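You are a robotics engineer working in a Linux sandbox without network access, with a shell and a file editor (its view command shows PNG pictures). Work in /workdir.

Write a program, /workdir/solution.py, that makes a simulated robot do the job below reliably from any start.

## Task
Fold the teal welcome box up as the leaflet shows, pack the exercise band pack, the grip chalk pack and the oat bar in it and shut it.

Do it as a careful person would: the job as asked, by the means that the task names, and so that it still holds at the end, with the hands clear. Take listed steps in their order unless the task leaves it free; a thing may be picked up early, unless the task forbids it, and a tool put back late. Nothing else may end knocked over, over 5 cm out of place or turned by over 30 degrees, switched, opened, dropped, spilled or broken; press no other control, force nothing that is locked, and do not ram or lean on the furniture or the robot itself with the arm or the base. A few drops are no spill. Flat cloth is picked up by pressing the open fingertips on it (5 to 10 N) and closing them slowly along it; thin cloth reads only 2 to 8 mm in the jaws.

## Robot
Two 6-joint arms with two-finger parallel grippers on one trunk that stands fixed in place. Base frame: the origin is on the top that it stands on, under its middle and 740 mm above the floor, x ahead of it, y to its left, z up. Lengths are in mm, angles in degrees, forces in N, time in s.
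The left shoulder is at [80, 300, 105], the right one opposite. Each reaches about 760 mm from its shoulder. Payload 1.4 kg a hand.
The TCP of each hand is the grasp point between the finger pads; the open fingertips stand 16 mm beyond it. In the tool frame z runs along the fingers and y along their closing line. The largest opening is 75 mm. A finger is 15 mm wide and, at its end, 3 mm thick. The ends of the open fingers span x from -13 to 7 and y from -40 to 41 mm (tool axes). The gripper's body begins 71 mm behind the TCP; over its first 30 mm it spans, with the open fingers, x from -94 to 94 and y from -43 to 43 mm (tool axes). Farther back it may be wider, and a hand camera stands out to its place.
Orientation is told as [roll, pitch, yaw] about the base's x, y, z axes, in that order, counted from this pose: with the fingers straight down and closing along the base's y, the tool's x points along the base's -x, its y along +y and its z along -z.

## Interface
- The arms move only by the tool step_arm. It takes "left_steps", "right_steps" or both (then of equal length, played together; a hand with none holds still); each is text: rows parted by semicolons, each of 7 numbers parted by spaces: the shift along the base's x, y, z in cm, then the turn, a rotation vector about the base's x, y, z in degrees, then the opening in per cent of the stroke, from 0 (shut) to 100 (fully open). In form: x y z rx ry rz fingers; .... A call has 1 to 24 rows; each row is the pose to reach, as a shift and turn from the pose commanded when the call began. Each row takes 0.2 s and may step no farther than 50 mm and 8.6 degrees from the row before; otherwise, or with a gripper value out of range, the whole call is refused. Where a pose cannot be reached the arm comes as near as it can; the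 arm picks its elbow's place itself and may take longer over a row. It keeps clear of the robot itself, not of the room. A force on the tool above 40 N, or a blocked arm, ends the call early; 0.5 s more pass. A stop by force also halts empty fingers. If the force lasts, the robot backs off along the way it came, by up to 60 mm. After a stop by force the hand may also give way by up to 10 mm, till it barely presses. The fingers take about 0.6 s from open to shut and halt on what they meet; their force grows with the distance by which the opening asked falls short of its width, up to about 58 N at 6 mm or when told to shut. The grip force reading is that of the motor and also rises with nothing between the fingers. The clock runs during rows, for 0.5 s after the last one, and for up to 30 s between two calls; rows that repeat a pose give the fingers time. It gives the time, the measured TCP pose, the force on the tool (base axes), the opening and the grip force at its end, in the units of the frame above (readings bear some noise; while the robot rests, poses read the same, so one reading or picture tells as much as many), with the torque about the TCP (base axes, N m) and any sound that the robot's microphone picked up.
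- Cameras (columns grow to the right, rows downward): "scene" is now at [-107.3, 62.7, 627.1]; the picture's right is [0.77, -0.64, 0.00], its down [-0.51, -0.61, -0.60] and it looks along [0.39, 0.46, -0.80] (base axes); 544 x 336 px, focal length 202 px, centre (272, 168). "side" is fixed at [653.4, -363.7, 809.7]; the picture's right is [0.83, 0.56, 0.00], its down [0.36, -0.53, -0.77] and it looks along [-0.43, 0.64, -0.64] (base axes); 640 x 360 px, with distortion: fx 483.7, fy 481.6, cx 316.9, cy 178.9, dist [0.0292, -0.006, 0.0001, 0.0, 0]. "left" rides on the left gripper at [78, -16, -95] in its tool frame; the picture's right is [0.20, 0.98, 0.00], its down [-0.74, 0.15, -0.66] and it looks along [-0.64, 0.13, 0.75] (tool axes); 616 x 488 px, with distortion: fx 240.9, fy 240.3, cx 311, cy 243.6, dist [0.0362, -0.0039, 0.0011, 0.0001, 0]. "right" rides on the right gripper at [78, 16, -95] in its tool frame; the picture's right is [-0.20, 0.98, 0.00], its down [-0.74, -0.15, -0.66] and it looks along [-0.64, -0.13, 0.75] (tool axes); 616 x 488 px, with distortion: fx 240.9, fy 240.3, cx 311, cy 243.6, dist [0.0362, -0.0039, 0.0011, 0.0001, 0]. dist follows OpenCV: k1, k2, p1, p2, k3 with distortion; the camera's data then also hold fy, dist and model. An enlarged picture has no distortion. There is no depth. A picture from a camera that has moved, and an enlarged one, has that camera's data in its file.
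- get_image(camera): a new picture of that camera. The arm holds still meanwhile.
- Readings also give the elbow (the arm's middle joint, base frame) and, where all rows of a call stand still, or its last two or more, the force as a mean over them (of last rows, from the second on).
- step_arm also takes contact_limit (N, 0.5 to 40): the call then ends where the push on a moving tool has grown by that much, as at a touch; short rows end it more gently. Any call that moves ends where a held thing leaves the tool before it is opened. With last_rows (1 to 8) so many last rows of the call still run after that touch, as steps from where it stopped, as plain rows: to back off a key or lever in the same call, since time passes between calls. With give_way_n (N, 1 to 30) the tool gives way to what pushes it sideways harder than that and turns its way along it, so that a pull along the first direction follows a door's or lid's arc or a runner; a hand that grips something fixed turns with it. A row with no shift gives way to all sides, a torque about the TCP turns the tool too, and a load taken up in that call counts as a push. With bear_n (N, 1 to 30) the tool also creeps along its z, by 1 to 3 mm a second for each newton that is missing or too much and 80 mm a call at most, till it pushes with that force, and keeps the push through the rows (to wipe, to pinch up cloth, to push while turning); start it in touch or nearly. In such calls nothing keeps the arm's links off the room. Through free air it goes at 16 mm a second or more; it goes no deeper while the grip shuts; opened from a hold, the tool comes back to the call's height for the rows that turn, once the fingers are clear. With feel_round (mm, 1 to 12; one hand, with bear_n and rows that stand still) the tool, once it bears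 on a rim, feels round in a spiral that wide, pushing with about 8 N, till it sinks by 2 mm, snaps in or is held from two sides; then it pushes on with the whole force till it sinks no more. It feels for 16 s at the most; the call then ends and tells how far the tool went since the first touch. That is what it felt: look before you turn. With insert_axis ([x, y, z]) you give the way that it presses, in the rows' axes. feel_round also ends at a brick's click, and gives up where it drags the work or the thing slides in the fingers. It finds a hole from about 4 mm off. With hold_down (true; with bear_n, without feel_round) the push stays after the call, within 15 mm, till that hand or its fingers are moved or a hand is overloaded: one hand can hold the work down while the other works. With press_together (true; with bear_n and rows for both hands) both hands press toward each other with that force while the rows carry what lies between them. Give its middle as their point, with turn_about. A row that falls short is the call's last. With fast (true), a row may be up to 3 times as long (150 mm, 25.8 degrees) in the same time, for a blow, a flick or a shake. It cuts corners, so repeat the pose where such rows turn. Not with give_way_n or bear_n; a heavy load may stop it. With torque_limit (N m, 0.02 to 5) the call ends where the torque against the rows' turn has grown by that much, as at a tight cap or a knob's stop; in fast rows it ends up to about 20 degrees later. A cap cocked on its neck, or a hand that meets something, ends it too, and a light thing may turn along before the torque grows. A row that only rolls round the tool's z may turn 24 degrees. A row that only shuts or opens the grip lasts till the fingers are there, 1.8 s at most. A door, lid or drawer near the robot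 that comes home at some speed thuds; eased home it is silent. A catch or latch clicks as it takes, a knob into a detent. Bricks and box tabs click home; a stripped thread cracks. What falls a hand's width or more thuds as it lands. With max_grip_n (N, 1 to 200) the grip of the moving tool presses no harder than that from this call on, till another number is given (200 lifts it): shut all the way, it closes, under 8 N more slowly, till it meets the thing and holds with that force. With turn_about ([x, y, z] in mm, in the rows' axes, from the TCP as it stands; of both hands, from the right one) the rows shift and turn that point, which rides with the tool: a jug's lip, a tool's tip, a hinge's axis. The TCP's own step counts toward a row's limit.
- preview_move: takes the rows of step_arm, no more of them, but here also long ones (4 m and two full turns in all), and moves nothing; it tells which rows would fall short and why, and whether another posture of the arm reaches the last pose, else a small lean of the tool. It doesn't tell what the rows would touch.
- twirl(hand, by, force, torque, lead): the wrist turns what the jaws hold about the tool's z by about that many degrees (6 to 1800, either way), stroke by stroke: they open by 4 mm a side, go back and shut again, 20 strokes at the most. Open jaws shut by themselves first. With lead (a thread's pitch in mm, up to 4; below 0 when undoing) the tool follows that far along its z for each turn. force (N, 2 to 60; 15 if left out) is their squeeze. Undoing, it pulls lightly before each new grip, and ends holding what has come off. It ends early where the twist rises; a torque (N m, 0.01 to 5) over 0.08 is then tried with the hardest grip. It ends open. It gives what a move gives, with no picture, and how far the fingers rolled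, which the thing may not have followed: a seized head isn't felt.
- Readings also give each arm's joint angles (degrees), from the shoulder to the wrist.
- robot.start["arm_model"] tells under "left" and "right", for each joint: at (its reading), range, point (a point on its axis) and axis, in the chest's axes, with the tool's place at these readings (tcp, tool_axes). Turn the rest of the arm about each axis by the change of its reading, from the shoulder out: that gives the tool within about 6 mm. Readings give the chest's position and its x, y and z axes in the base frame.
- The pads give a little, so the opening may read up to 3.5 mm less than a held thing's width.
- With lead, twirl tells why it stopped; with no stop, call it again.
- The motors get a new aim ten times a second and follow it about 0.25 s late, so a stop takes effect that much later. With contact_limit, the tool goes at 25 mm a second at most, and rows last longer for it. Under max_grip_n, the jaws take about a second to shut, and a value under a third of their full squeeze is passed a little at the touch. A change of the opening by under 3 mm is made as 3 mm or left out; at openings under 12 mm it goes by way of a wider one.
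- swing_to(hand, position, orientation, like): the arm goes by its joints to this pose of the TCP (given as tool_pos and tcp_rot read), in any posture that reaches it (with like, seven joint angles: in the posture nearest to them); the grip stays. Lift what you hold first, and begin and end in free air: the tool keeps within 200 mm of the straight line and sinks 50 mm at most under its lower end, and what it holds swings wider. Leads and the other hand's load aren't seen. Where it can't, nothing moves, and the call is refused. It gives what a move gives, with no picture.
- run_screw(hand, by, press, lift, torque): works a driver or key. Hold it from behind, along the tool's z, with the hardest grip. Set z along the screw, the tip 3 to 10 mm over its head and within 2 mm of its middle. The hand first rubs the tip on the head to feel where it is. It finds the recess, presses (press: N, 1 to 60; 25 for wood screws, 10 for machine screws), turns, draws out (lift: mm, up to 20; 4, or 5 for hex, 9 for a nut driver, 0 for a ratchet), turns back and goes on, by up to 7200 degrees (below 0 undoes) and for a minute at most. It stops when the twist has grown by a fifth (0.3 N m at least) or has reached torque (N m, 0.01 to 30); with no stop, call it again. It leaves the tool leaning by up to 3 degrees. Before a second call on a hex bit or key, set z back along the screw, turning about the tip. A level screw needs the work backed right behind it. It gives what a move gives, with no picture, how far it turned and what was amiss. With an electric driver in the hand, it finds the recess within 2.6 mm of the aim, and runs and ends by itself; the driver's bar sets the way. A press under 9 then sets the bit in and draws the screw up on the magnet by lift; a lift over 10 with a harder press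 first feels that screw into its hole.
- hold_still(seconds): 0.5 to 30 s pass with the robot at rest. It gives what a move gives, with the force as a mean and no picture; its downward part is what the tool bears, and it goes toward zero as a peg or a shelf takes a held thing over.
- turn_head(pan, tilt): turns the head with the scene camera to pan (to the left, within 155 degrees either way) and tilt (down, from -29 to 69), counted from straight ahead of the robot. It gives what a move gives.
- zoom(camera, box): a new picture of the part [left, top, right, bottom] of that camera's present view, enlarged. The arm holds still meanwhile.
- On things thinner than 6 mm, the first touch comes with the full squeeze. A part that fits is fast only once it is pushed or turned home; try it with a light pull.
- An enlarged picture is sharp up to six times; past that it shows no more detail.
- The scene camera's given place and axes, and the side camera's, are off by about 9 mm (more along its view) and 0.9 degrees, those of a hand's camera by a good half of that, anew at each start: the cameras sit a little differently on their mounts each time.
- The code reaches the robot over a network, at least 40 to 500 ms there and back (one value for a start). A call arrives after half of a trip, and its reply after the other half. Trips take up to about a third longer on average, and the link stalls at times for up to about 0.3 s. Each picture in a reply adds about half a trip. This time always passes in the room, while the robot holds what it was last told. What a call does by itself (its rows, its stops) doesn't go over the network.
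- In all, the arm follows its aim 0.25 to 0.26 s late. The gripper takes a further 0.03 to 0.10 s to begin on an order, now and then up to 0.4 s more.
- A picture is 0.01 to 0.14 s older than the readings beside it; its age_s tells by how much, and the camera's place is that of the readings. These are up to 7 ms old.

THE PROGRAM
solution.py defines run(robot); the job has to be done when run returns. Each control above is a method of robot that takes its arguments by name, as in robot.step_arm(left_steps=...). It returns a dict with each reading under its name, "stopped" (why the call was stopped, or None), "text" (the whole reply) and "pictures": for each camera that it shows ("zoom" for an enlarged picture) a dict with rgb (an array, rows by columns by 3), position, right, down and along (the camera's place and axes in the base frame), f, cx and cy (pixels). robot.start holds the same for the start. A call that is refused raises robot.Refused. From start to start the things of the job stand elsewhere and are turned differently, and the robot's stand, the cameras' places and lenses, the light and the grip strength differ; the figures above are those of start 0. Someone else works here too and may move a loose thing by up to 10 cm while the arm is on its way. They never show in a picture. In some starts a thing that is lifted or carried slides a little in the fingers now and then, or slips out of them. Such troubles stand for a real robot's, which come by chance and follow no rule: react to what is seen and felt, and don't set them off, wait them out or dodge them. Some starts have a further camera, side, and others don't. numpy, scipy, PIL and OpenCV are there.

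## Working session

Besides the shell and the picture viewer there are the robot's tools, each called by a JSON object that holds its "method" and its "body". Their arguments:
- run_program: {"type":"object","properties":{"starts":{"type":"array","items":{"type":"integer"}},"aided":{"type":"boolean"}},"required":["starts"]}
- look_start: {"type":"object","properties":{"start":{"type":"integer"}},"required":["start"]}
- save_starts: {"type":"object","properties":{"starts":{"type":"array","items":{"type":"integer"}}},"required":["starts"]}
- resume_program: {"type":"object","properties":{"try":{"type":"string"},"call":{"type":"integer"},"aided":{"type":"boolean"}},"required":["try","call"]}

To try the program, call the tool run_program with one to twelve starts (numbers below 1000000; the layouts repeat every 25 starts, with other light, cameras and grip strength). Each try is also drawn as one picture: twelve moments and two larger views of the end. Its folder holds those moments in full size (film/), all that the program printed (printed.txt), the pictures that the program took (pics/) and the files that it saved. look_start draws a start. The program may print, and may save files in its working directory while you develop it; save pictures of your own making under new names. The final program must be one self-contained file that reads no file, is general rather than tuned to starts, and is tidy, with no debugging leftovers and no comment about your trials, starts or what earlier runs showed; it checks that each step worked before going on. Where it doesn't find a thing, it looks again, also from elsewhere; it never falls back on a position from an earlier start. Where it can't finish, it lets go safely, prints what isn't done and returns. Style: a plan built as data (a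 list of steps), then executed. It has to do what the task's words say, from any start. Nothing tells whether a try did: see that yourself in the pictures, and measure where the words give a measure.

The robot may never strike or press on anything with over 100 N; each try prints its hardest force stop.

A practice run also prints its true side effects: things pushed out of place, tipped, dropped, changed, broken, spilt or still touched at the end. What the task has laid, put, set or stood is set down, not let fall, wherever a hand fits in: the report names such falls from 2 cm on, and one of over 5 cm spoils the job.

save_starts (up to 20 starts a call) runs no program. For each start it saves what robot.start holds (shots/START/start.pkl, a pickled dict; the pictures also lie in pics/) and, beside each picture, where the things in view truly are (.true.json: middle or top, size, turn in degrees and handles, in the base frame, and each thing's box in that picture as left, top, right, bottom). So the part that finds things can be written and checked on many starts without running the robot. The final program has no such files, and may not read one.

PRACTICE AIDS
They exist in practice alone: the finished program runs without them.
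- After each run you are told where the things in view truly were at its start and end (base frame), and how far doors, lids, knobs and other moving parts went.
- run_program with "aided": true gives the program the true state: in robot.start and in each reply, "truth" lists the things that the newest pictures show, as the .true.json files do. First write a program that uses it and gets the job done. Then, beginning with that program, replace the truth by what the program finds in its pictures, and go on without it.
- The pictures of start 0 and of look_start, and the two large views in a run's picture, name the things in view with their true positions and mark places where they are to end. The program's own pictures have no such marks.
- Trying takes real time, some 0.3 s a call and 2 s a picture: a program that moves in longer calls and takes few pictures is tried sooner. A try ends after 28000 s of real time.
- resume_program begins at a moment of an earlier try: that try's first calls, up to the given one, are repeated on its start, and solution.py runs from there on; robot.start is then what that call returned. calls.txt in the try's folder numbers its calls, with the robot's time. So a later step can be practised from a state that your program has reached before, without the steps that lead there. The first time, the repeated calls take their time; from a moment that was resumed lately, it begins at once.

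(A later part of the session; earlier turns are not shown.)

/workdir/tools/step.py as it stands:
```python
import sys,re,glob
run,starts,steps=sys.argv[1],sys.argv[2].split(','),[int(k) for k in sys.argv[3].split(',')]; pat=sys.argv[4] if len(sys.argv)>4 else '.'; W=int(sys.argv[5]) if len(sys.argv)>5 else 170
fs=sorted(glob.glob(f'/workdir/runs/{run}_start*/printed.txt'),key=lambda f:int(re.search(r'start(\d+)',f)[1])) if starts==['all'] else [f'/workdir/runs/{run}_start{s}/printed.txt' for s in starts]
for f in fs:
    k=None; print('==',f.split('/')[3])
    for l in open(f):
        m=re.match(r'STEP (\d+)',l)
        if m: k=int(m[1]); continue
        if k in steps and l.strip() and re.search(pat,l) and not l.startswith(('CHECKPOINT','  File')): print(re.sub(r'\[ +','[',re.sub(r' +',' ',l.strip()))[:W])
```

```bash
cd /workdir; cat src/f_fold.py
```

```text
# ------------------------------------------------------------------- folding

def other(hand):
    return "right" if hand == "left" else "left"


def ramp(a, start, end):
    return float(np.clip((a - start) / (end - start), 0, 1))


def between(table, a):
    """The row of a table, less its first column, where that column is a."""
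    table = np.array(table, float)
    return [np.interp(a, table[:, 0], column) for column in table.T[1:]]


def touching(name, folds, point, A):
    """Where shut fingertips with axes A touch the outer face of a panel, those axes, and the face's inward normal."""
    R, t = panel_pose(name, folds)
    n = R @ EZ
    return R @ vec(*point, 0) + t - n * (6.5 * abs(n @ A[:, 0]) + 3 * abs(n @ A[:, 1])), A, n


def leaning(ahead, inward, camera):
    """Axes of fingers that point so many degrees toward +x and -y, with the camera at a heading."""
    azimuth = heading([ahead, -inward])
    return pointing(azimuth, np.hypot(ahead, inward), camera + 90 - azimuth)


def beside(P, A, gap):
    """The middle of the jaws when the tip of the finger on the -y side is at P."""
    return P + A[:, 1] * np.sign(A[1, 1]) * gap / 2


FRONT_GRIP = leaning(0, 28, 90)


class Folder(Hands):
    def pin(self, hand, P, A, force):
        """Hold the card down at P with the shut fingers."""
        arm = self.arms[hand]
        self.use(hand)
        self.go_to(hand, P + 42 * EZ, A, 0)
        self.move(hand, (P + 10 * EZ, A))
        self.trim(hand)
        self.move(hand, (P + EZ, A), (P, A, 0, -6 * EZ), step=5)
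        for _ in range(5):
            lack = force - self.reply[hand + "_ft_force"][2]
            if lack < 2:
                break
            self.play(**{hand: [(arm.aim, arm.grip, arm.push - min(lack, 6) * EZ)]})

    def unpin(self, hand, height=60):
        arm = self.arms[hand]
        p, R = arm.tip()
        self.play(**{hand: arm.line([(p, R), (p + EZ * 12, R), (p + EZ * height - R[:, 2] * [20, 20, 0], R)])})

    def sweep(self, hand, way, angles, force, most=12, chunk=3):
        """Lead the fingertips along way(angle), which gives their place, their axes, the direction
        in which the card resists, and perhaps their gap and a steady push.

        The push in that direction grows with the fingertips' lag. Returns that push at the end."""
        parts = [angles[k:k + chunk] for k in range(0, len(angles), chunk)]
        for k, part in enumerate(parts + [angles[-1:]] * 3):
            ways = [(*way(a), 0, 0)[:5] for a in part]
            stopped = self.move(hand, *[(P, A, gap, force * along + steady) for P, A, along, gap, steady in ways])
            P, A, along = ways[-1][:3]
            lag = (P - self.felt(hand)) @ along
            look(self,'sweep %d f%.1f lag%.1f'%(part[-1],force,lag),[hand])
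            if k >= len(parts) - 1 and not stopped and (lag < 2 or force >= most):
                break
            if not stopped:
                along = self.keyed(P, A, 0, along)[3]
                force = float(np.clip(force + 0.8 * lag / (along @ self.arms[hand].give() @ along), 0, most))
        return force

    def follow(self, hand, way, angles):
        """Go along way(angle) without pushing."""
        self.move(hand, *[way(a)[:2] for a in angles])

    def carry(self, goal):
        """Take the box by its front wall and bring it toward goal (x, y, yaw), as far as a wrist can turn."""
        start, turn, options = self.box.copy(), wrap(goal[2] - self.box[2]), []

        def held(box, y, roll, z=37):
            return rot_z(box[2]) @ vec(-54, y, z) + [*box[:2], 0], pointing(box[2], 0, roll)

        for hand, y, roll, by in [(h, y, r, t) for h in HANDS for y in (-32, 32) for r in (0, 180) for t in (turn, turn - 360 * np.sign(turn))]:
            arm, way = self.arms[hand], []
            q, miss = arm.reach(*held(start, y, roll, 77))
            for t in np.linspace(0, 1, 19) if miss < 7 else ():
                box = start + vec(*(goal[:2] - start[:2]), by) * t
                q, miss = arm.solve(*held(box, y, roll), q)
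                if miss > 1 or abs(q[5]) > 110 or min(self.clearance(hand, q), self.limb_room(hand, q, box)) < 15:
                    break
                way.append(box)
            if way:
                options.append((abs(wrap(goal[2] - way[-1][2])) + np.linalg.norm(goal[:2] - way[-1][:2]) + abs(by) / 100, hand, y, roll, way))
        if not options:
            raise Trouble("no hand reaches the front wall")
        _, hand, y, roll, way = min(options, key=lambda option: option[0])
        arm, (p, R) = self.arms[hand], held(start, y, roll, 22)
        aside = rot_z(start[2]) @ EX * min(0, 22 - 57.5 * cosd(self.folds["front"]))
        self.go(hand, p + aside + 55 * EZ, R, 100)
        self.play(**{hand: arm.line([(p + aside, R), (p, R, 45), (p + 5 * EZ, R, 25), (p + 11 * EZ, R, 0), (p + 12 * EZ, R, 0)])})
        self.play(**{hand: arm.line([held(box, y, roll, 34) for box in way], 14, 5)})
        self.box = way[-1].copy()
        p, R = held(self.box, y, roll, 34)
        self.play(**{hand: arm.line([(p, R, 20), (p, R, 60), (p, R, 100), (p, R, 100), (p - rot_z(self.box[2]) @ EX * 10 + 50 * EZ, R)])})
        self.park(hand)

    def dwell(self, seconds):
        """A crease that is held bent for a while springs back less."""
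        self.note(self.robot.hold_still(seconds=seconds))

    def lift_front(self):
        """Lift the overhanging end of the front wall, so that it stays partly up."""
        A = pointing(0, 60, 0)

        def way(a):
            R, t = panel_pose("front", {"front": a})
            return R @ vec(-93 - 8 * ramp(a, 30, 70), 66, -3 - 11 * ramp(a, 30, 0)) + t, A, R @ EZ

        self.use("left")
        self.go_to("left", vec(-138, 66, 25), A, 0)
        self.move("left", (vec(-132, 66, -20), A), (vec(-93, 66, -21), A))
        look(self,'under',['left'])
        self.sweep("left", way, np.arange(3, 118, 6), 3, 8)
        self.move("left", *[way(a)[:2] for a in range(105, 34, -10)], (vec(-115, 60, 32), A))
        self.folds["front"] = 60

    def lift_lid(self):
        """Lift the overhanging tuck, so that the back wall rises with the lid and stays partly up."""
        A = pointing(180, 60, 180)

        def way(a):
            R, t = panel_pose("tuck", {"back": a, "lid": min(a, 10)})
            return R @ vec(252, 62, 6 * ramp(a, 20, 60) - 9) + t, pointing(180, *between([(0, 60), (70, 58), (120, 40)], a), 180), R @ EZ

        self.use("left")
        self.go_to("right", vec(292, 62, 25), A, 0)
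        self.move("right", (vec(288, 62, -26), A), (vec(252, 62, -24), A))
        self.sweep("right", way, np.arange(0, 115, 6), 1, 3)
        self.dwell(3)
        self.move("right", *[way(a)[:2] for a in range(105, 34, -10)], (vec(230, 40, 80), A))
        self.folds["back"] = 60

    def wall_way(self, wall, a):
        A = pointing(0, 62, 0) if wall == "front" else pointing(180, *between([(70, 62), (135, 42)], a), 180)
        return touching(wall, {wall: a}, (-98, 18) if wall == "front" else (100, 0), A)

    def bend_wall(self, wall, hand):
        """Bend a wall that is partly up over as far as it goes."""
        self.use("left")
        P, A, _ = self.wall_way(wall, 50)
        self.go_to(hand, P * [1.4, 1, 1], A, 0)
        self.sweep(hand, lambda a: self.wall_way(wall, a), np.arange(51, 136, 6), 3, 7)
        self.folds[wall] = 135

    def let_up(self, **walls):
        """Let the walls that the hands hold bent rise again."""
        rows = {}
        for hand, wall in walls.items():
            P, A, _ = self.wall_way(wall, 55)
            keys = [(self.felt(hand), self.wall_way(wall, 135)[1])] + [self.wall_way(wall, a)[:2] for a in range(125, 54, -10)]
            rows[hand] = self.arms[hand].line([self.keyed(*key) for key in keys + [(P * [1.4, 1, 1.2], A)]])
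            self.folds[wall] = 80
        self.play(**rows)

    def ear_way(self, wall, e):
        leans = {"front": [(45, -45, 30, 0), (80, -56, 35, -4), (125, -58, 34, -4), (150, -70, 27, -10)],
                 "back": [(-15, -124, 38, 34), (0, -106, 41, 16), (25, -90, 42, 0), (50, -63, 45, -27), (80, -45, 43, -45), (100, -43, 43, -45), (130, -27, 45, -48)]}
        name = f"left {wall} ear"
        return touching(name, {wall: self.folds[wall], name: e}, (70 if wall == "back" else -70, 125), pointing(*between(leans[wall], e)))

    def fold_ear(self, wall, hand, until=160, seconds=10):
        """Push an ear round and hold it overbent."""
        def way(e):
            return self.ear_way(wall, e)

        self.use(hand)
        name = f"{hand} {wall} ear"
        start = self.folds.get(name, 0) - 22
        P, A, _ = way(start)
        self.go_to(hand, P - A[:, 2] * 45, A, 0)
        self.move(hand, (P, A))
        self.sweep(hand, way, np.linspace(start + 10, until, int((until - start) / 9)), 1.5, 5, 4)
        self.dwell(seconds)
        self.follow(hand, way, range(until - 10, 59, -10))
        P, A, _ = way(60)
        self.move(hand, (P - A[:, 2] * 50, A))
        self.folds[name] = 88

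    def hold_front(self, hand):
        """Pinch the front wall, which stands it upright."""
        self.use(hand)
        A, P = FRONT_GRIP, on_panel("front", self.folds, -88, 51, 1.5)
        self.go_to(hand, P + [-6, 0, 0] - A[:, 2] * 50, A, 44)
        self.move(hand, (P + [-6, 0, -3], A), (P + [-3, 0, -3], A, 30), (P + [0, 0, -3], A, 15), *[(vec(-54.5, 51, 33), A, 0)] * 3)
        self.folds["front"] = 90

    def set_front(self, hand, height, force=0):
        """Lift the box by the pinched front wall, or press it on the table."""
        self.use(hand)
        key = vec(-54, 51, 33 + height), FRONT_GRIP, 0
        self.move(hand, key, *[(*key, -f * EZ) for f in (force / 4, force / 2)], step=8)
        if force:
            self.move(hand, (*key, -force * EZ))

    def release(self, hand, gap=50, height=50):
        """Stop pressing, open the jaws and draw the hand back."""
        arm = self.arms[hand]
        p, R = arm.tip()
        self.play(**{hand: arm.line([(p, R), (p, R, 25), *[(p, R, gap / 0.75)] * 2])})
        self.play(**{hand: arm.line([(p, R, gap / 0.75), (p - R[:, 2] * height, R)])})

    def lid_corner(self, angle, away=0):
        """Jaws astride the lid, just above its crease, while the back wall stands at an angle."""
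        A = rot(-EY * (angle - 90)) @ pointing(-90, 62, 90)
        return on_panel("lid", {"back": angle}, 127, 66, 1.5) - A[:, 2] * away, A

    def hold_back(self, hand):
        """Pinch the lid's lower corner, stand the back wall upright and press the box on the table."""
        self.use(hand)
        first = self.folds["back"]
        self.go_to(hand, *self.lid_corner(first, 70), 50)
        self.move(hand, self.lid_corner(first))
        self.trim(hand)
        look(self,'astride',[hand])
        self.move(hand, *[(*self.lid_corner(first), gap) for gap in (30, 15, 0, 0)])
        look(self,'pinch',[hand])
        self.move(hand, *[self.lid_corner(a) for a in np.linspace(first, 90, 6)], *[(*self.lid_corner(90), 0, -f * EZ) for f in (3, 6)])
        look(self,'upright',[hand])
        self.folds["back"] = 90

    def rise_way(self, w):
        """The back of the inner finger lifts the free edge of the side's flap."""
        R, t = panel_pose("left wall", {"left wall": w})
        ahead, inward, gap, under, back = between([(0, -10, 50, 0, 12, 10), (30, -5, 45, 0, 12, 9), (60, 10, 30, 20, 10, 5), (88, 20, 20, 60, 9, 2.5)], w)
        A = leaning(ahead, inward, 180)
        return beside(R @ vec(-18 * ramp(w, 90, 40), 208 - under, -back) + t, A, gap), A, R @ EZ, gap

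    def roll_way(self, a, wall=89):
        """The inner finger rolls the inner wall over, while the outer finger comes to hold the outer wall."""
        top = min(90, 0.62 * a)
        R, t = panel_pose("left inner", {"left wall": wall, "left top": top, "left inner": a - top})
        P = R @ vec(0, 198 + 6 * ramp(a, 60, 140), 0) + t + [-7 * ramp(a, 0, 80), 2.5 * max(0, cosd(a)), 0]
        ahead, inward, outer = between([(0, 20, 20, 150), (45, 28, 20, 116), (90, 33, 16, 104), (120, 33, 10, 93), (148, 33, 0, 90), (158, 33, 1, 89), (172, 33, 8, 89), (180, 33, 5, 89)], a)
        A, gap = leaning(ahead, inward, 180), min(70, (outer + 89 - wall - P[1]) / cosd(inward))
        return beside(P, A, gap), A, R @ EZ, gap

    def raise_side(self, hand):
        """The other hand lifts the box, so that a finger gets under the side's flap and can raise it."""
        self.set_front(other(hand), 32)
        self.use(hand)
        P, A = self.rise_way(9)[:2]
        self.go_to(hand, P + [0, 35, 25], A, 0)
        self.move(hand, (P + [0, 30, 0], A))
        self.trim(hand)
        look(self,'before',[hand])
        self.move(hand, (P, A))
        look(self,'under',[hand])
        self.set_front(other(hand), 0, 11)
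        self.use(hand)
        look(self,'down',[hand])
        self.sweep(hand, self.rise_way, np.linspace(12, 92, 16), 1.2, 2.5, 4)

    def roll_half(self, hand):
        self.use(hand)
        self.sweep(hand, self.roll_way, np.linspace(8, 92, 10), 2, 3, 5)

    def ease_side(self, hand):
        """Let the outer wall lean out a little, so that the back wall can pass its edge."""
        self.use(hand)
        self.move(hand, *[(P, A, gap, 2.5 * n) for wall in (84, 79, 74) for P, A, n, gap in [self.roll_way(92, wall)]])

    def roll_home(self, hand, wall=89):
        self.use(hand)
        for part in np.linspace(94, 180, 18).reshape(-1, 3):
            keys = [(P, A, gap, 2.5 * ramp(a, 170, 130) * n) for a in part for P, A, n, gap in [self.roll_way(a, wall + (89 - wall) * ramp(a, 88, 108))]]
            if self.move(hand, *keys):
                self.move(hand, keys[-1])
            look(self,'roll %d'%part[-1],[hand])
        for inward in (0, 10, 0, 12, 0):
            self.move(hand, *[(vec(-7, 85, 10), leaning(33, inward, 180), 0)] * 2)
            look(self,'squeeze %d'%inward,[hand])
            if self.gap(hand) < 11 and not inward:
                break
        else:
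            raise Trouble("the side wall does not go home")
        self.folds.update({hand + " wall": 90, hand + " top": 80, hand + " inner": 100})

    def seat_side(self, hand):
        """Slide the gently shut jaws down the side wall, which draws its tabs into their slots, and let go."""
        self.use(hand)
        key = self.felt(hand), leaning(33, 0, 180)
        for force in (8, 15, 22):
            self.move(hand, (*key, 0, -force * EZ), max_grip_n=13)
            look(self,'seat %d'%force,[hand])
        self.move(hand, (self.felt(hand), key[1], 0, -5 * EZ))
        self.move(hand, *[(self.felt(hand), key[1], 14, -3 * EZ)] * 2, max_grip_n=200)
        look(self,'ajar',[hand])
        self.release(hand, 40, 65)
        look(self,'let go',[hand])

    def press_side(self, hand):
        """Press on the top of a side wall till its tabs click home, which also squares the box."""
        self.use(hand)
        A, P = leaning(22, 0, 90), vec(0, 83, 61)
        self.go_to(hand, P + [-12, 0, 29], A, 0)
        self.move(hand, (P + 9 * EZ, A))
        self.trim(hand)
        look(self,'above',[hand])
        for force in (4, 9, 15, 21, 27):
            astray = (P - self.felt(hand)) * [1, 1, 0]
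            self.move(hand, (P, A, 0, 0.4 * astray - force * EZ), step=5)
            look(self,'press %d'%force,[hand])
            if force >= 15 and self.heard.count("click") >= 2:
                break
        self.unpin(hand, 35)
```

```bash
cd /workdir; cat src/g_pack.py src/h_lid.py
```

```text
# ------------------------------------------------------------------- packing

# Each pack's size, and the hue of its wrapper with the spread allowed.
PACKS = {"exercise band pack": (vec(95, 42, 17), 122, 32),
         "grip chalk pack": (vec(55, 40, 17), 220, 17),
         "oat bar": (vec(100, 32, 16), 21, 11)}
CORNERS = np.array([(x, y, z) for x in (-0.5, 0.5) for y in (-0.5, 0.5) for z in (0, 1)])
AROUND = np.array([(cosd(a), sind(a)) for a in range(0, 360, 10)])


def find_pack(cam, name, foot):
    """Fit a pack that stands at height foot to the patch of its colour. Returns (x, y, yaw) and the misfit in mm, or None."""
    size, hue, spread = PACKS[name]
    eye, level = cam["position"], foot + size[2]
    low = np.maximum(eye[:2] - 450, [-250, -400])
    X, Y = np.meshgrid(np.arange(low[0], eye[0] + 450), np.arange(low[1], eye[1] + 450), indexing="ij")
    view = np.nan_to_num(sample(cam["rgb"].astype(np.float32) / 255, project(cam, np.dstack([X, Y, X * 0 + level]))))
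    h, s, v = cv2.split(cv2.cvtColor(cv2.GaussianBlur(view, (0, 0), 0.8), cv2.COLOR_RGB2HSV))
    patches = []
    for least in (0.25, 0.35, 0.45, 0.55):
        mask = cv2.morphologyEx(((np.abs(wrap(h - hue)) < spread) & (s > least) & (v > 0.1)).astype(np.uint8), cv2.MORPH_OPEN, np.ones((2, 2)))
        labels = cv2.connectedComponents(cv2.dilate(mask, np.ones((21, 21))))[1] * mask
        areas = np.bincount(labels.ravel())
        patches += [np.argwhere(labels == k).astype(np.float32) for k in np.nonzero((areas > 300) & (areas < 12000))[0]]
    best = None
    for patch in patches:
        seen = ((cv2.convexHull(patch)[:, 0] + low - 0.5) @ AROUND.T).max(0)
        along = np.linalg.eigh(np.cov(patch.T))[1][:, 1]

        def miss(x):
            rays = (CORNERS * size) @ rot_z(x[2]).T + [x[0], x[1], foot] - eye
            return ((eye + rays * (level - eye[2]) / rays[:, 2:])[:, :2] @ AROUND.T).max(0) - seen - x[3]

        for yaw in heading(along) + vec(0, 60, 120):
            fit = least_squares(lambda x: np.r_[miss(x), 3 * x[3]], [*(patch.mean(0) + low), yaw, 0], loss="soft_l1", max_nfev=15)
            misfit = np.sqrt(np.mean(fit.fun ** 2))
            if best is None or misfit < best[1]:
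                best = fit.x[:3], misfit
    return best


BOARD = 8
PACK_GRIP = 6
LOOKOUTS = [(270, 75), (260, 105), (260, 45), (380, 90), (380, 60), (380, 115), (240, 10), (240, -20)]      # reach and heading


class Packer(Folder):
    """The left hand stacks the packs in the middle of the box."""

    def over(self, spot, height, beyond=0):
        """Fingertips over a pack at (x, y, yaw), with the jaws across it and the camera toward the shoulder."""
        inward = heading(self.arms["left"].points[0][:2] - spot[:2])
        A = leaning(0, 0, inward + wrap(2 * (spot[2] - inward)) / 2)
        return vec(*spot[:2], height) - beyond * A[:, 0], A

    def spot_pack(self, name):
        """Find a pack with the hand camera, and end with the open hand above it."""
        for reach, angle in LOOKOUTS:
            self.go("left", *self.over(vec(*(self.arms["left"].points[0] + rot_z(angle) @ EX * reach)[:2], angle), 105), 100)
            found = find_pack(self.hand_view("left"), name, BOARD)
            for _ in range(4):
                if found is None or found[1] > 15:
                    break
                before = found[0]
                self.go("left", *self.over(before, 90, 18), 100)
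                found = find_pack(self.hand_view("left"), name, BOARD)
                print('  pack',name,found)
                if found and found[1] < 3 and np.linalg.norm(found[0][:2] - before[:2]) < 20:
                    return found[0]
        raise Trouble(f"the {name} is not to be seen")

    def holds(self, name):
        return -7 < self.gap("left") - PACKS[name][0][1] < 4

    def pick(self, name):
        """Take a pack up. Returns how far from its middle it is held, or None if it is not in the jaws."""
        arm, size, spot = self.arms["left"], PACKS[name][0], self.spot_pack(name)
        beyond = next((b for b in (0, size[0] / 10) if self.clearance("left", arm.reach(*self.over(spot, 10, b))[0]) > 8), size[0] / 4.5)
        (p, A), wide = self.over(spot, 0, beyond), min(100, (size[1] + 26) / 0.75)
        self.play(free=True, left=arm.line([(p + 40 * EZ, A, wide)]))
        self.trim("left", within=2)
        self.play(left=arm.line([(p + 16 * EZ, A), (p, A, wide, -EZ)], 8))
        p[2] = arm.tip()[0][2]
        print('  touch',p,arm.tip()[0])
        if p[2] < BOARD + 8:
            self.play(left=arm.line([(p + 3 * EZ, A, wide), (p + 3 * EZ, A, (size[1] + 12) / 0.75)]))
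            self.play(left=[(arm.aim, 0, arm.push)], max_grip_n=PACK_GRIP)
            print('  shut',self.gap('left'),self.reply['left_finger_force'])
        self.play(left=arm.line([(p + 15 * EZ, A), (p + 36 * EZ, A)], 12))
        return beyond if self.holds(name) else None

    def stow(self, name, floor):
        """Carry the held pack low over the table, and set it down in the box at height floor. Returns whether it got there."""
        self.use("left")
        arm, A, wide = self.arms["left"], leaning(5, 0, 90), PACKS[name][0][1] + 5
        way = [arm.reach(*self.keyed(vec(-25, y, z), A)[:2])[0] for y, z in ((230, 42), (175, 70))]
        stopped = self.play(left=arm.arc(way[0]) + arm.arc(way[1], start=way[0]))
        if stopped or not self.holds(name) or self.move("left", (vec(-15, 150, 80), A), (vec(-12, 30, 80), A), (vec(0, -4, 72), A)):
            return False
        self.trim("left")
        look(self,'over',['left'])
        self.move("left", (vec(3, -2, floor + 14), A), (vec(3, -2, floor + 5), A), step=8)
        look(self,'down',['left'])
        there, P = self.holds(name), self.felt("left")
        self.play(left=[(arm.aim, wide / 0.75, arm.push)], max_grip_n=200)
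        look(self,'open',['left'])
        self.move("left", (P + EZ - A[:, 2] * 20, A), (P - A[:, 2] * (78 - P[2]), A), step=12)
        self.move("left", (vec(-22, 30, 84), A), (vec(-30, 170, 84), A), step=30)
        return there


# ------------------------------------------------------------------- the lid

def tuck_grip(lid, tuck, away=0):
    """Jaws astride the tuck, from its free edge and slanting in from the side."""
    R, t = panel_pose("tuck", {"back": 90, "lid": lid, "tuck": tuck})
    A = R @ rot(EY * 90) @ leaning(0, 32, 90)
    return R @ vec(240, 38, 1.5) + t - A[:, 2] * away, A


def wing_way(w):
    A = pointing(*between([(25, -99, 60, -81), (50, -97, 60, -83), (100, -81, 61, -99), (130, -72, 62, -108), (160, -66, 62, -114)], w))
    return touching("left wing", {"back": 90, "left wing": w}, (177, 115), A)


def shutting(lid):
    """The folds at each angle of the lid, as it is shut with the tuck bent in far enough to pass the front wall."""
    return {"back": 90, "lid": lid, "tuck": between([(0, 45), (8, 54), (11, 72), (13, 96), (16, 112), (19, 116)], lid)[0]}


CORNER_Y = -20


def jaw_axes(turn):
    """Axes of jaws that close across the lid's creases, with the line from the far to the near fingertip turned so far down."""
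    return rot(-EY * turn) @ leaning(0, 30, 90)


def tuck_way(lid):
    """The near finger on the tuck, and the far one coming to lie behind the lid."""
    along, turn, gap = between([(0, 42, 14, 60), (11, 41, 10, 60), (16, 38, 4, 52), (19, 38, 2, 43), (40, 38, 16, 42), (72, 38, 40, 44)], lid)
    R, t = panel_pose("tuck", shutting(lid))
    A = jaw_axes(turn)
    return R @ vec(216 + along, CORNER_Y, 0) + t + rot(-EY * turn) @ vec(gap / 2, 0, 3), A, R @ EZ, gap


def corner_way(lid):
    """The corner of lid and tuck in the jaws, which push it toward the lid's hinge and so keep the tuck bent."""
    P, A, _, gap = tuck_way(lid)
    inward = unit((on_panel("lid", {"back": 90}, 112.2, 0, 1.5) - P) * [1, 0, 1])
    return P, A, np.cross(EY, inward), gap, 6.5 * inward


def lid_way(lid):
    """The far finger presses the lid shut, while the near one swings clear of the front wall."""
    turn, gap = between([(72, 40, 44), (73, 28, 48), (74, 14, 57), (76, 4, 62), (90, 4, 62)], lid)
    R, t = panel_pose("lid", {"back": 90, "lid": lid})
    return R @ vec(178, CORNER_Y, 0) + t - rot(-EY * turn) @ vec(gap / 2, 0, -3), jaw_axes(turn), R @ EZ, gap


class Closer(Packer):
    def hold_tuck(self, hand):
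        """Pinch the tuck of the upright lid and press the box on the table."""
        self.use(hand)
        lid, tuck = self.folds["lid"] + self.folds["back"] - 90, self.folds["tuck"]
        self.go_to(hand, *tuck_grip(lid, tuck, 50), 44)
        self.move(hand, tuck_grip(lid, tuck))
        self.trim(hand)
        self.move(hand, *[(*tuck_grip(lid, tuck), gap) for gap in (30, 15, 0, 0)])
        self.move(hand, *[(*tuck_grip(0, 0), 0, -f * EZ) for f in (2, 4)])
        look(self,'tuck held',[hand],at=(30,0,90))

    def fold_wing(self, hand, until=160, seconds=10):
        """Push a wing round and hold it overbent."""
        self.use(hand)
        start = self.folds.get(hand + " wing", 0) - 24
        P, A, _ = wing_way(start)
        self.go_to(hand, P - A[:, 2] * 40, A, 0)
        self.move(hand, (P, A))
        self.sweep(hand, wing_way, np.linspace(start + 10, until, int((until - start) / 9)), 2, 5, 4)
        self.dwell(seconds)
        self.follow(hand, wing_way, range(until - 10, 59, -10))
        P, A, _ = wing_way(60)
        self.move(hand, (P - A[:, 2] * 50, A))
        self.folds[hand + " wing"] = 90

    def crease_tuck(self, hand, seconds=12):
        """Bend the pinched tuck over, so that it stays bent far enough to be pushed on."""
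        self.use(hand)
        for part in np.linspace(7, 84, 12).reshape(-1, 4):
            self.move(hand, *[(*tuck_grip(4 * ramp(a, 0, 20), a), 0, -4 * EZ) for a in part])
            look(self,'crease %d'%part[-1],[hand],at=(30,0,90))
        self.dwell(seconds)
        self.move(hand, *[(*tuck_grip(2, a), 0, -4 * EZ) for a in (75, 65, 55, 46)])
        self.folds.update(lid=0, tuck=48)
        self.release(hand, 40, 50)

    def shut(self, hand):
        """One hand pins the box by a side wall. The other bends the tuck in, takes the corner of lid and tuck
        between its jaws and leads the tuck down behind the front wall."""
        mate = other(hand)
        self.pin(mate, vec(-22, 84, 62), pointing(-90, 40, 0), 22)
        look(self,'pinned',[mate])
        self.observe({"lid": 4, "tuck": 8}, at=(30, 0, 90))
        self.use(hand)
        P, A, n, gap = tuck_way(0)
        P = P + on_panel("tuck", self.folds, 258, 0, 0) - on_panel("tuck", shutting(0), 258, 0, 0)
        self.go_to(hand, P - 25 * n, A, gap)
        self.trim(hand)
        self.move(hand, (P, A))
        look(self,'touch',[hand],at=(30,0,90))
        self.sweep(hand, tuck_way, [4, 8, 9.5, 11, 12, 12.5, 13, 14.5, 16], 2.5, 5.5)
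        force = self.sweep(hand, corner_way, [17, 18, 19, 25, 31, 37, 43, 49, 55, 60, 64, 68, 72], 2, 7)
        self.sweep(hand, lid_way, [72, 73, 74, 76, 82, 88, 92, 93], force + 1, 10, 4)
        self.dwell(10)
        self.unpin(hand)
        self.unpin(mate)
```

```bash
cd /workdir; cat src/i_job.py src/dev.py; cat tools/off.py tools/s.sh tools/pick.py tools/ed.py
```

```text
# ------------------------------------------------------------------ the plan

def either(*creases, angles):
    """Guesses in which each crease takes each of the angles."""
    return [dict(zip(creases, values)) for values in product(angles, repeat=len(creases))]


def side_guesses(hand):
    """The states of a side: rolled home, standing on its tabs, sprung open, half rolled, raised and flat."""
    return [{hand + " wall": wall, hand + " top": top, hand + " inner": inner}
            for wall, top, inner in ((90, 88, 92), (90, 70, 108), (52, 51, 60), (50, 40, 15), (45, 0, 0), (0, 0, 0))]


class Job(Closer):
    def attempt(self, action, *args):
        action(self, *args)

    def require(self, least, *creases):
        for name in creases:
            if self.folds.get(name, 0) < least:
                raise Trouble(f"the {name} is not folded far enough")

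    def clear_view(self):
        self.play(free=True, left=self.arms["left"].line([(vec(240, 420, 110), rot_z(30) @ DOWN)]),
                  right=self.arms["right"].line([(vec(250, -330, 85), rot_z(60) @ DOWN)]))

    def measure(self, hand):
        self.views = [view for view in self.views if view[0] != hand]
        self.lay_out(70, (15, 30, 10))
        self.survey(hand)
        self.park(hand)
        self.find_blank()
        print(hand, len(self.views), 'moved', self.places[-1] - self.places[-2], 'cost %.0f' % self.adjust().cost, self.arms[hand].err, self.robot.angles())
        if (np.abs(self.places[-1] - self.places[-2]) > (1.5, 1.5, 0.4)).any():
            raise Trouble("the flat box moved while it was measured")

    def see_walls(self):
        self.observe({"front": 10, "back": 10, "lid": 8, "tuck": 5}, either("front", "back", angles=(75, 40, 0)))

    def stand_walls(self):
        self.leeway = 25
        if self.folds:
            self.see_walls()
        if max(self.folds.values(), default=0) < 20:
            self.lay_out(38, (6, 14, 5))
        self.pin("right", vec(5, -10, 3), mirrored(pointing(180, 45, 180), -1), 20)
        if self.folds.get("front", 0) < 40:
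            self.lift_front()
            self.observe({"front": 10}, either("front", angles=(60, 30, 0)))
            self.require(40, "front")
        self.bend_wall("front", "left")
        P, A = self.felt("left"), self.wall_way("front", 135)[1]
        self.move("left", (P, A, 0, vec(4, 0, -6)))
        self.unpin("right")
        self.move("left", (P, A, 0, vec(4, 0, -11)))
        if self.folds.get("back", 0) < 40:
            self.lift_lid()
            self.observe({"back": 10, "lid": 5, "tuck": 3}, either("back", angles=(60, 30, 0)))
            self.require(40, "back")
        self.bend_wall("back", "right")
        self.dwell(25)
        self.let_up(left="front", right="back")
        self.park(*HANDS)
        self.see_walls()
        self.require(66, "front", "back")

    def bring_box(self, inside):
        """Bring the box before the robot with its front wall toward it, and its middle so far inside the table's edge."""
        goal = vec(self.edge - inside, 0, 0)
        for _ in range(4):
            if (np.abs(wrap(self.box - goal)) < [10, 20, 7]).all():
                return
            self.carry(goal)
            self.face(self.to_base(30, 0, 0))
            self.observe({"front": 5, "back": 5, "lid": 3, "tuck": 3}, place=(15, 15, 6))
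        raise Trouble("the box does not come into place")

    def see_ears(self, hand):
        ears = [f"{hand} {wall} ear" for wall in ("back", "front")]
        self.observe({"front": 4, "back": 4, **dict.fromkeys(ears, 12)}, either(*ears, angles=(88, 45, 0)))
        return ears

    def fold_ears(self, hand):
        self.bring_box(67)
        self.pin(other(hand), vec(0, 30, 3), pointing(-90, 28, -90), 18)
        for wall in ("back", "front"):
            self.see_ears(hand)
            if self.folds[f"{hand} {wall} ear"] < 78:
                self.fold_ear(wall, hand)
        self.park(hand)
        self.unpin(other(hand))
        self.park(other(hand))
        self.require(78, *self.see_ears(hand))

    def see_side(self, hand):
        self.observe({"front": 4, "back": 4, "lid": 3, hand + " wall": 6, hand + " top": 8, hand + " inner": 8}, side_guesses(hand))

    def close_side(self, hand):
        mate = other(hand)
        self.heard = ""
        self.bring_box(67)
        self.hold_front(mate)
        self.set_front(mate, 0, 6)
        self.observe({"front": 3, "back": 3})
        self.raise_side(hand)
        self.roll_half(hand)
        if self.folds.get(mate + " wall", 0) > 80:
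            self.roll_home(hand)
        else:
            self.ease_side(hand)
            self.release(mate)
            self.folds.update({"front": 83, hand + " wall": 80, hand + " top": 66, hand + " inner": 22})
            self.observe({"front": 4, "back": 4, "lid": 3})
            self.hold_back(mate)
            self.roll_home(hand, 74)
        self.seat_side(hand)
        self.release(mate, 46, 70)
        self.park(mate)
        self.see_side(hand)
        self.require(80, hand + " wall")
        self.press_side(hand)
        self.park(hand)
        self.see_side(hand)
        if self.heard.count("click") < 2:
            raise Trouble("the side wall's tabs did not click home")

    def put_in(self, name):
        floor = 3 + sum(PACKS[n][0][2] for n in list(PACKS)[:list(PACKS).index(name)])
        if self.pick(name) is None and self.pick(name) is None:
            raise Trouble("not picked")
        print(items(self))
        self.observe()
        if not self.stow(name, floor):
            raise Trouble("not stowed")

    def see_lid(self, *creases):
        self.observe({"lid": 4, "tuck": 4, **dict.fromkeys(creases, 12)}, either(*creases, angles=(90, 45, 0)), at=(30, 0, 90))

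    def fold_wings(self):
        self.park("left")
        self.face(self.to_base(30, 0, 80))
        print(items(self))
        for hand in HANDS:
            self.see_lid("left wing", "right wing")
            if self.folds[hand + " wing"] < 78:
                self.hold_tuck(other(hand))
                self.fold_wing(hand)
                self.park(hand)
                self.release(other(hand), 44, 50)
                self.park(other(hand))
        self.see_lid("left wing", "right wing")
        self.require(78, "left wing", "right wing")

    def fold_tuck(self):
        self.hold_tuck("left")
        self.crease_tuck("left")
        self.park("left")
        self.see_lid("tuck")
        self.require(40, "tuck")

    def shut_lid(self):
        self.shut("left")
        self.folds.update(lid=50, tuck=60)
        self.park(*HANDS)
        self.observe({"lid": 10, "tuck": 10}, [{"lid": 90, "tuck": 90}, {"lid": 50, "tuck": 62}, {"lid": 10, "tuck": 62}], at=(0, 0, 50), half=200)
        self.require(84, "lid")


PLAN = [("clear the view", Job.clear_view),
        *[(f"measure the {h} arm on the flat box", Job.measure, h) for h in HANDS],
        ("stand the front and back walls up", Job.stand_walls),
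        *[(f"fold the {h} ears in", Job.fold_ears, h) for h in HANDS],
        *[(f"roll the {h} wall over", Job.close_side, h) for h in HANDS],
        ("draw the box nearer", Job.bring_box, 90),
        *[(f"pack the {name}", Job.put_in, name) for name in PACKS],
        ("fold the wings in", Job.fold_wings),
        ("fold the tuck in", Job.fold_tuck),
        ("shut the lid", Job.shut_lid)]

import pickle, os
np.set_printoptions(suppress=True, precision=1, linewidth=200)
class Spy:
    late=False; verbose=False
    def __init__(s,robot): s._r=robot; s.start=robot.start; s.Refused=robot.Refused; s.n=0; s.T={}; s.fresh=set(); s._up(robot.start)
    def _up(s,r):
        if r.get('truth'): s.fresh=set()
        for t in r.get('truth',[]):
            k=t['name'].replace('teal welcome box','').strip() or 'box'; s.T[k]=t; s.fresh.add(k)
        if r.get('stopped'): print('STOP call',s.n,r['stopped'][:90])
        for l in r.get('text','').split('\n'):
            if any(w in l.lower() for w in ('click','thud','sound','heard','crack')): print('  SOUND',s.n,l[-160:]); continue
            if ':' not in l or not any(l.startswith(x) for x in ('clock','left_','right_','chest','head','left joints','right joints')):
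                if l and l!='taken' and 'stops so far' not in l and 'stopped in row' not in l and 'times;' not in l and 'enlarged' not in l: print('  TEXT',s.n,l[:200])
        return r
    def __getattr__(s,name):
        def f(**kw):
            s.n+=1; return s._up(getattr(s._r,name)(**kw))
        return f
    def angles(s,skip=()):
        b=s.T.get('box')
        if not b: return ''
        return 'box %d,%d,%d y%d t%s '%(*b['centre'],wrap(b['yaw']+90),b.get('tilt'))+' '.join('%s=%.0f'%(''.join(w[0] for w in n.split())+('' if n in s.fresh else '?'),t['now']) for n,t in sorted(s.T.items()) if 'now' in t and abs(t['now'])>1.5 and not (s.late and not any(w in n for w in ('lid','tuck'))))
def show(b,tag,hands=HANDS):
    for h in hands:
        a=b.arms[h]; p,R=a.pose(); p1,R1=a.pose(a.aim); t=p+R[:,2]*TIP
        print(tag,h[0],'#%d'%b.robot.n,'tip',t,'off',t-p1-R1[:,2]*TIP,'dq',a.q-a.aim,'F',np.array(b.reply[h+'_ft_force']),'gap',b.gap(h))
def save(b,name):
    r=b.robot; b.robot=None; rep=b.reply; b.reply={k:v for k,v in rep.items() if k!='pictures'}
    pickle.dump((b.__dict__|{'arms':{h:a.__dict__ for h,a in b.arms.items()}},r.n,r.T),open(name+'.pkl','wb')); b.robot=r; print('CHECKPOINT',name,'call',r.n)
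def restore(cls,robot,path):
    d,n,T=pickle.load(open(path,'rb')); b=cls.__new__(cls); b.folds={}; b.edge=338; b.leeway=25; b.__dict__.update(d); arms={}
    for h,x in d['arms'].items(): arms[h]=Arm.__new__(Arm); arms[h].push=np.zeros(3); arms[h].__dict__.update(x); arms[h].err=arms[h].err[:18]
    b.arms=arms; b.robot=Spy(robot); b.robot.n=n; b.robot.T=T|b.robot.T; return b


def preview(b,h,poses):
    a=b.arms[h]; p0,R0=a.chain(a.told)[:2]
    t='; '.join(' '.join('%.3f'%v for v in (*(p-p0)/10,*rotvec(R@R0.T),a.grip)) for p,R in poses)
    b.robot.n+=1; return b.robot._r.preview_move(**{h+'_steps':t})['text']

def tipbox(b,h):
    p,R=b.arms[h].pose(); return rot_z(-b.box[2])@(p+R[:,2]*TIP-[*b.box[:2],0])
def look(b,tag,hands=(),at=(0,0,20),half=260):
    if Spy.verbose: b.close_up(b.to_base(*at),half)
    print('   ',tag,'#%d'%b.robot.n,*['%s%s F%s g%.1f'%(h[0],b.felt(h),rot_z(-b.box[2])@np.array(b.reply[h+'_ft_force'])*[1,b.side,1],b.gap(h)) for h in hands],b.robot.angles() if Spy.verbose else '')

def seen(b,fit,spread,fits):
    box,folds,errors,shown=fit
    print('  seen #%d' % b.robot.n, box, '%d/%d'%tuple(np.sum(list(shown.values()),0)), ' '.join('%s=%.0f(%.1f,%d/%d)' % (''.join(w[0] for w in n.split()), folds[n], errors[n], *shown[n]) for n in list(spread)[1:]), [int(np.sum(list(f[3].values()), 0) @ [1.85, -0.85]) for f in fits] if len(fits)>1 else '', '|', b.robot.angles())
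def items(b): return ' '.join('%s%s %s y%d t%d'%(n[:5],'' if n in b.robot.fresh else '?',np.array(t['centre']),t['yaw'],t['tilt']) for n,t in b.robot.T.items() if n in PACKS)
def devrun(robot,first=0,last=99,path=None,verbose=()):
    import traceback,time
    b=restore(Job,robot,'/workdir/runs/'+path) if path else Job(Spy(robot))
    log=[]
    for k,(what,action,*args) in list(enumerate(PLAN))[first:last+1]:
        Spy.verbose=k in verbose; print('STEP',k,what,'t=%d'%b.reply['clock'],'cpu=%d'%time.process_time())
        try: b.attempt(action,*args)
        except Exception as e:
            print(traceback.format_exc()[-900:]); log.append('FAILED %d %s: %s'%(k,what,e)); save(b,'fail'); b.close_up(b.to_base(0,0,30),250); break
        finally: log.append('%d#%d %s'%(k,b.robot.n,b.robot.angles()[:21]))
        save(b,'s%d'%k)
    print(' '*3000); print(' | '.join(log[-4:])); print(b.robot.angles(),items(b))
import pickle,sys,glob
src=''.join(open(f).read() for f in sorted(glob.glob('/workdir/src/[a-z]_*.py'))+['/workdir/src/dev.py'])
exec(src)
class Fake: pass
def fake(n=0):
    r=Fake(); r.start=pickle.load(open(f'/workdir/shots/{n}/start.pkl','rb')); b=Hands(r); b.box=vec(236,0,0); return b
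def F(**k):
    d={}
    for n,v in k.items():
        n=n.replace('_',' ')
        if n in PANELS: d[n]=v
        else: d['left '+n]=d['right '+n]=v
    return d
def saved(path,cls=None):
    r=Fake(); r.start={}; r.Refused=Exception; return restore(cls or Hands,r,'/workdir/runs/'+path)
import json
from PIL import Image
def loadpic(b,png):
    c=json.load(open(png[:-4]+'.json')); c={k:(np.array(v) if isinstance(v,list) else v) for k,v in c.items()}; c['rgb']=np.array(Image.open(png).convert('RGB'))
    return placed(c,*b.head_camera(c))
def overlay(cam,box,folds,balls=np.zeros((0,4)),s=2):
    im=cv2.resize(cam['rgb'],None,fx=s,fy=s,interpolation=cv2.INTER_CUBIC); v=in_box(cam,box)
    for u in project(v,rim_points(folds,seen_rims(v,folds,balls))[0]): cv2.circle(im,tuple(np.round(u*s-.5).astype(int)),1,(255,0,0),-1)
    return im
def tipfor(name,folds,point,lean):
    R,t=panel_pose(name,folds); n=R@EZ; A=pointing(*lean)
    return R@vec(*point,0)+t-n*(6.5*abs(n@A[:,0])+3*abs(n@A[:,1]))
def rooms(b,hand,q,grip,folds,skip=18):
    p,R=b.arms[hand].tip(q); H=hand_points(hand,grip*.75); H=H[H[:,2]<-skip]; W=H@R.T+p
    EDGE=338; on=np.where(W[:,0]<EDGE+3,W[:,2],np.hypot(W[:,0]-EDGE,np.maximum(W[:,2],0))).min()
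    P=(W-[*b.box[:2],0])@rot_z(b.box[2]); best=(1e9,'',0)
    for name in PANELS:
        R,t=panel_pose(name,folds); Q=(P-t)@R; u,v=np.clip(Q[:,:2]*2+600.5,0,1199).astype(int).T
        d=np.hypot(OUTSIDE[name][v,u]+np.maximum(np.abs(Q[:,:2]).max(1)-300,0),Q[:,2]-1.5)-1.5; i=d.argmin()
        if d[i]<best[0]: best=(d[i],name,H[i])
    own,limbs=b.arms[hand].spheres(q); d=card_room((np.vstack([own[-2:],limbs[-4:]])[:,:3]-[*b.box[:2],0])@rot_z(b.box[2]),folds)-36
    if d<best[0]: best=(d,'ARM',(0,0,0))
    return best,on
def span(b,hand,key,foldlist,cont=False,skip=18):
    p,R,g,_=b.keyed(*key); a=b.arms[hand]; q,m=a.solve(p,R) if cont else a.reach(p,R); a.aim=q
    rs=[rooms(b,hand,q,g or 0,f,skip) for f in foldlist]
    print(hand[0],np.round(key[0]).astype(int),'q',np.round(q).astype(int),'MISS%.0f'%m if m>1 else '','clr%.0f'%b.clearance(hand,q),'T%.0f'%rs[0][1],
      ' '.join('%.0f%s'%(r[0][0],'(%s@%d,%d,%d)'%(''.join(w[:2] for w in r[0][1].split()),*r[0][2]) if r[0][0]<8 else '') for r in rs))
#!/bin/bash
# s.sh run starts steps regex dropregex
python3 /workdir/tools/step.py "$1" "$2" "$3" "${4:-.}" 400 | sed -E "s/(${5:-lbe|lfe|rbe|rfe})\??=[0-9-]+( |$)//g; s/ t0//" | cut -c1-${6:-190}
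import sys,glob
from PIL import Image, ImageDraw
# pick.py cols width run_start:nums ...
cols,W=int(sys.argv[1]),int(sys.argv[2]); fs=[]
for a in sys.argv[3:]:
    r,ns=a.split(':'); r=r.replace('_','_start')
    for n in ns.split(','): fs+=[(a.split(':')[0]+' '+n,f) for f in sorted(glob.glob(f'/workdir/runs/{r}/pics/{int(n):03d}_*.png'))]
ims=[Image.open(f).convert('RGB') for _,f in fs]; ims=[i.resize((W,int(i.height*W/i.width)),Image.LANCZOS) for i in ims]
rows=[ims[i:i+cols] for i in range(0,len(ims),cols)]
im=Image.new('RGB',(W*min(cols,len(ims)),sum(max(i.height for i in r) for r in rows))); y=k=0
for r in rows:
    for j,i in enumerate(r): ImageDraw.Draw(i).text((3,3),fs[k][0],fill=(255,255,0)); k+=1; im.paste(i,(j*W,y))
    y+=max(i.height for i in r)
im.save('/workdir/tmp/m.png'); print(len(fs),im.size)
import glob
def find(old):
    hits=[p for p in sorted(glob.glob('/workdir/src/[a-z]_*.py'))+['/workdir/src/dev.py'] if old in open(p).read()]
    if len(hits)!=1: print('!!! NO UNIQUE FILE for',repr(old[:70]),hits); return None
    return hits[0]
def sub(old,new):
    p=find(old)
    if p:
        s=open(p).read()
        if s.count(old)>1: print('!!! several matches',repr(old[:70])); return
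        open(p,'w').write(s.replace(old,new))
def cut(a,b,new):
    "replace from marker a up to (not including) marker b (None: the end of the file)"
    p=find(a)
    if p:
        s=open(p).read(); i=s.index(a); j=len(s) if b is None else s.index(b,i+1); open(p,'w').write(s[:i]+new+s[j:])
```

```bash
cd /workdir; for s in 1 2 3 4 5 6 7 8 9 10 11 12; do echo "start $s: $(grep -h CHECKPOINT runs/064_start$s/printed.txt | awk '{printf "%s=%s ", $2,$4}') last=$(tail -1 runs/064_start$s/calls.txt | cut -c1-60)"; done; tools/s.sh 064 2 7 'roll|squeeze|seat|ajar|let go|above|press|seen|SOUND|STOP' 'lbe|lfe|rbe|rfe|l|tf' 200 | tail -32
```

```text
start 1: s0=1 s1=71 s2=114 s3=178 s4=220 fail=251  last=252 590.2 s zoom
start 2: s0=1 s1=83 s2=122 s3=185 s4=228 s5=258 fail=349  last=350 833.1 s zoom
start 3: s0=1 s1=73 s2=118 s3=182 s4=221 s5=255 s6=342 s7=418 s8=428 s9=449 s10=471 s11=494 s12=542 s13=559 s14=603  last=603 1464.0 s zoom
start 4: s0=1 s1=70 s2=113 s3=175 s4=215 s5=245 fail=338  last=339 723.6 s zoom
start 5: s0=1 fail=69  last=70 150.3 s zoom
start 6: s0=1 s1=69 s2=107 s3=173 s4=218 s5=252 fail=327  last=328 700.6 s zoom
start 7: s0=1 s1=71 s2=113 s3=177 s4=219 s5=252 s6=339 s7=412 s8=422 s9=442 s10=461 s11=480 s12=527 s13=541 s14=585  last=585 1350.7 s zoom
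start 8: s0=1 s1=94 s2=138 s3=201 s4=243 s5=277 s6=363 s7=439 s8=449 s9=470 s10=491 s11=512 s12=556 s13=573 s14=616  last=616 1296.5 s zoom
start 9: s0=1 s1=69 s2=111 s3=185 s4=227 s5=258 fail=348  last=349 735.6 s zoom
start 10: s0=1 s1=80 s2=125 s3=189 s4=231 s5=261 s6=346 s7=418 s8=428 s9=446 s10=468 s11=490 s12=534 s13=548 s14=591  last=591 1221.4 s zoom
start 11: s0=1 s1=95 s2=137 s3=201 s4=244 s5=277 s6=364 s7=441 s8=451 s9=471 s10=494 s11=517 s12=563 s13=581 s14=625  last=625 1258.5 s zoom
start 12: s0=1 s1=80 s2=123 s3=188 fail=221  last=222 487.8 s zoom
== 064_start2
```

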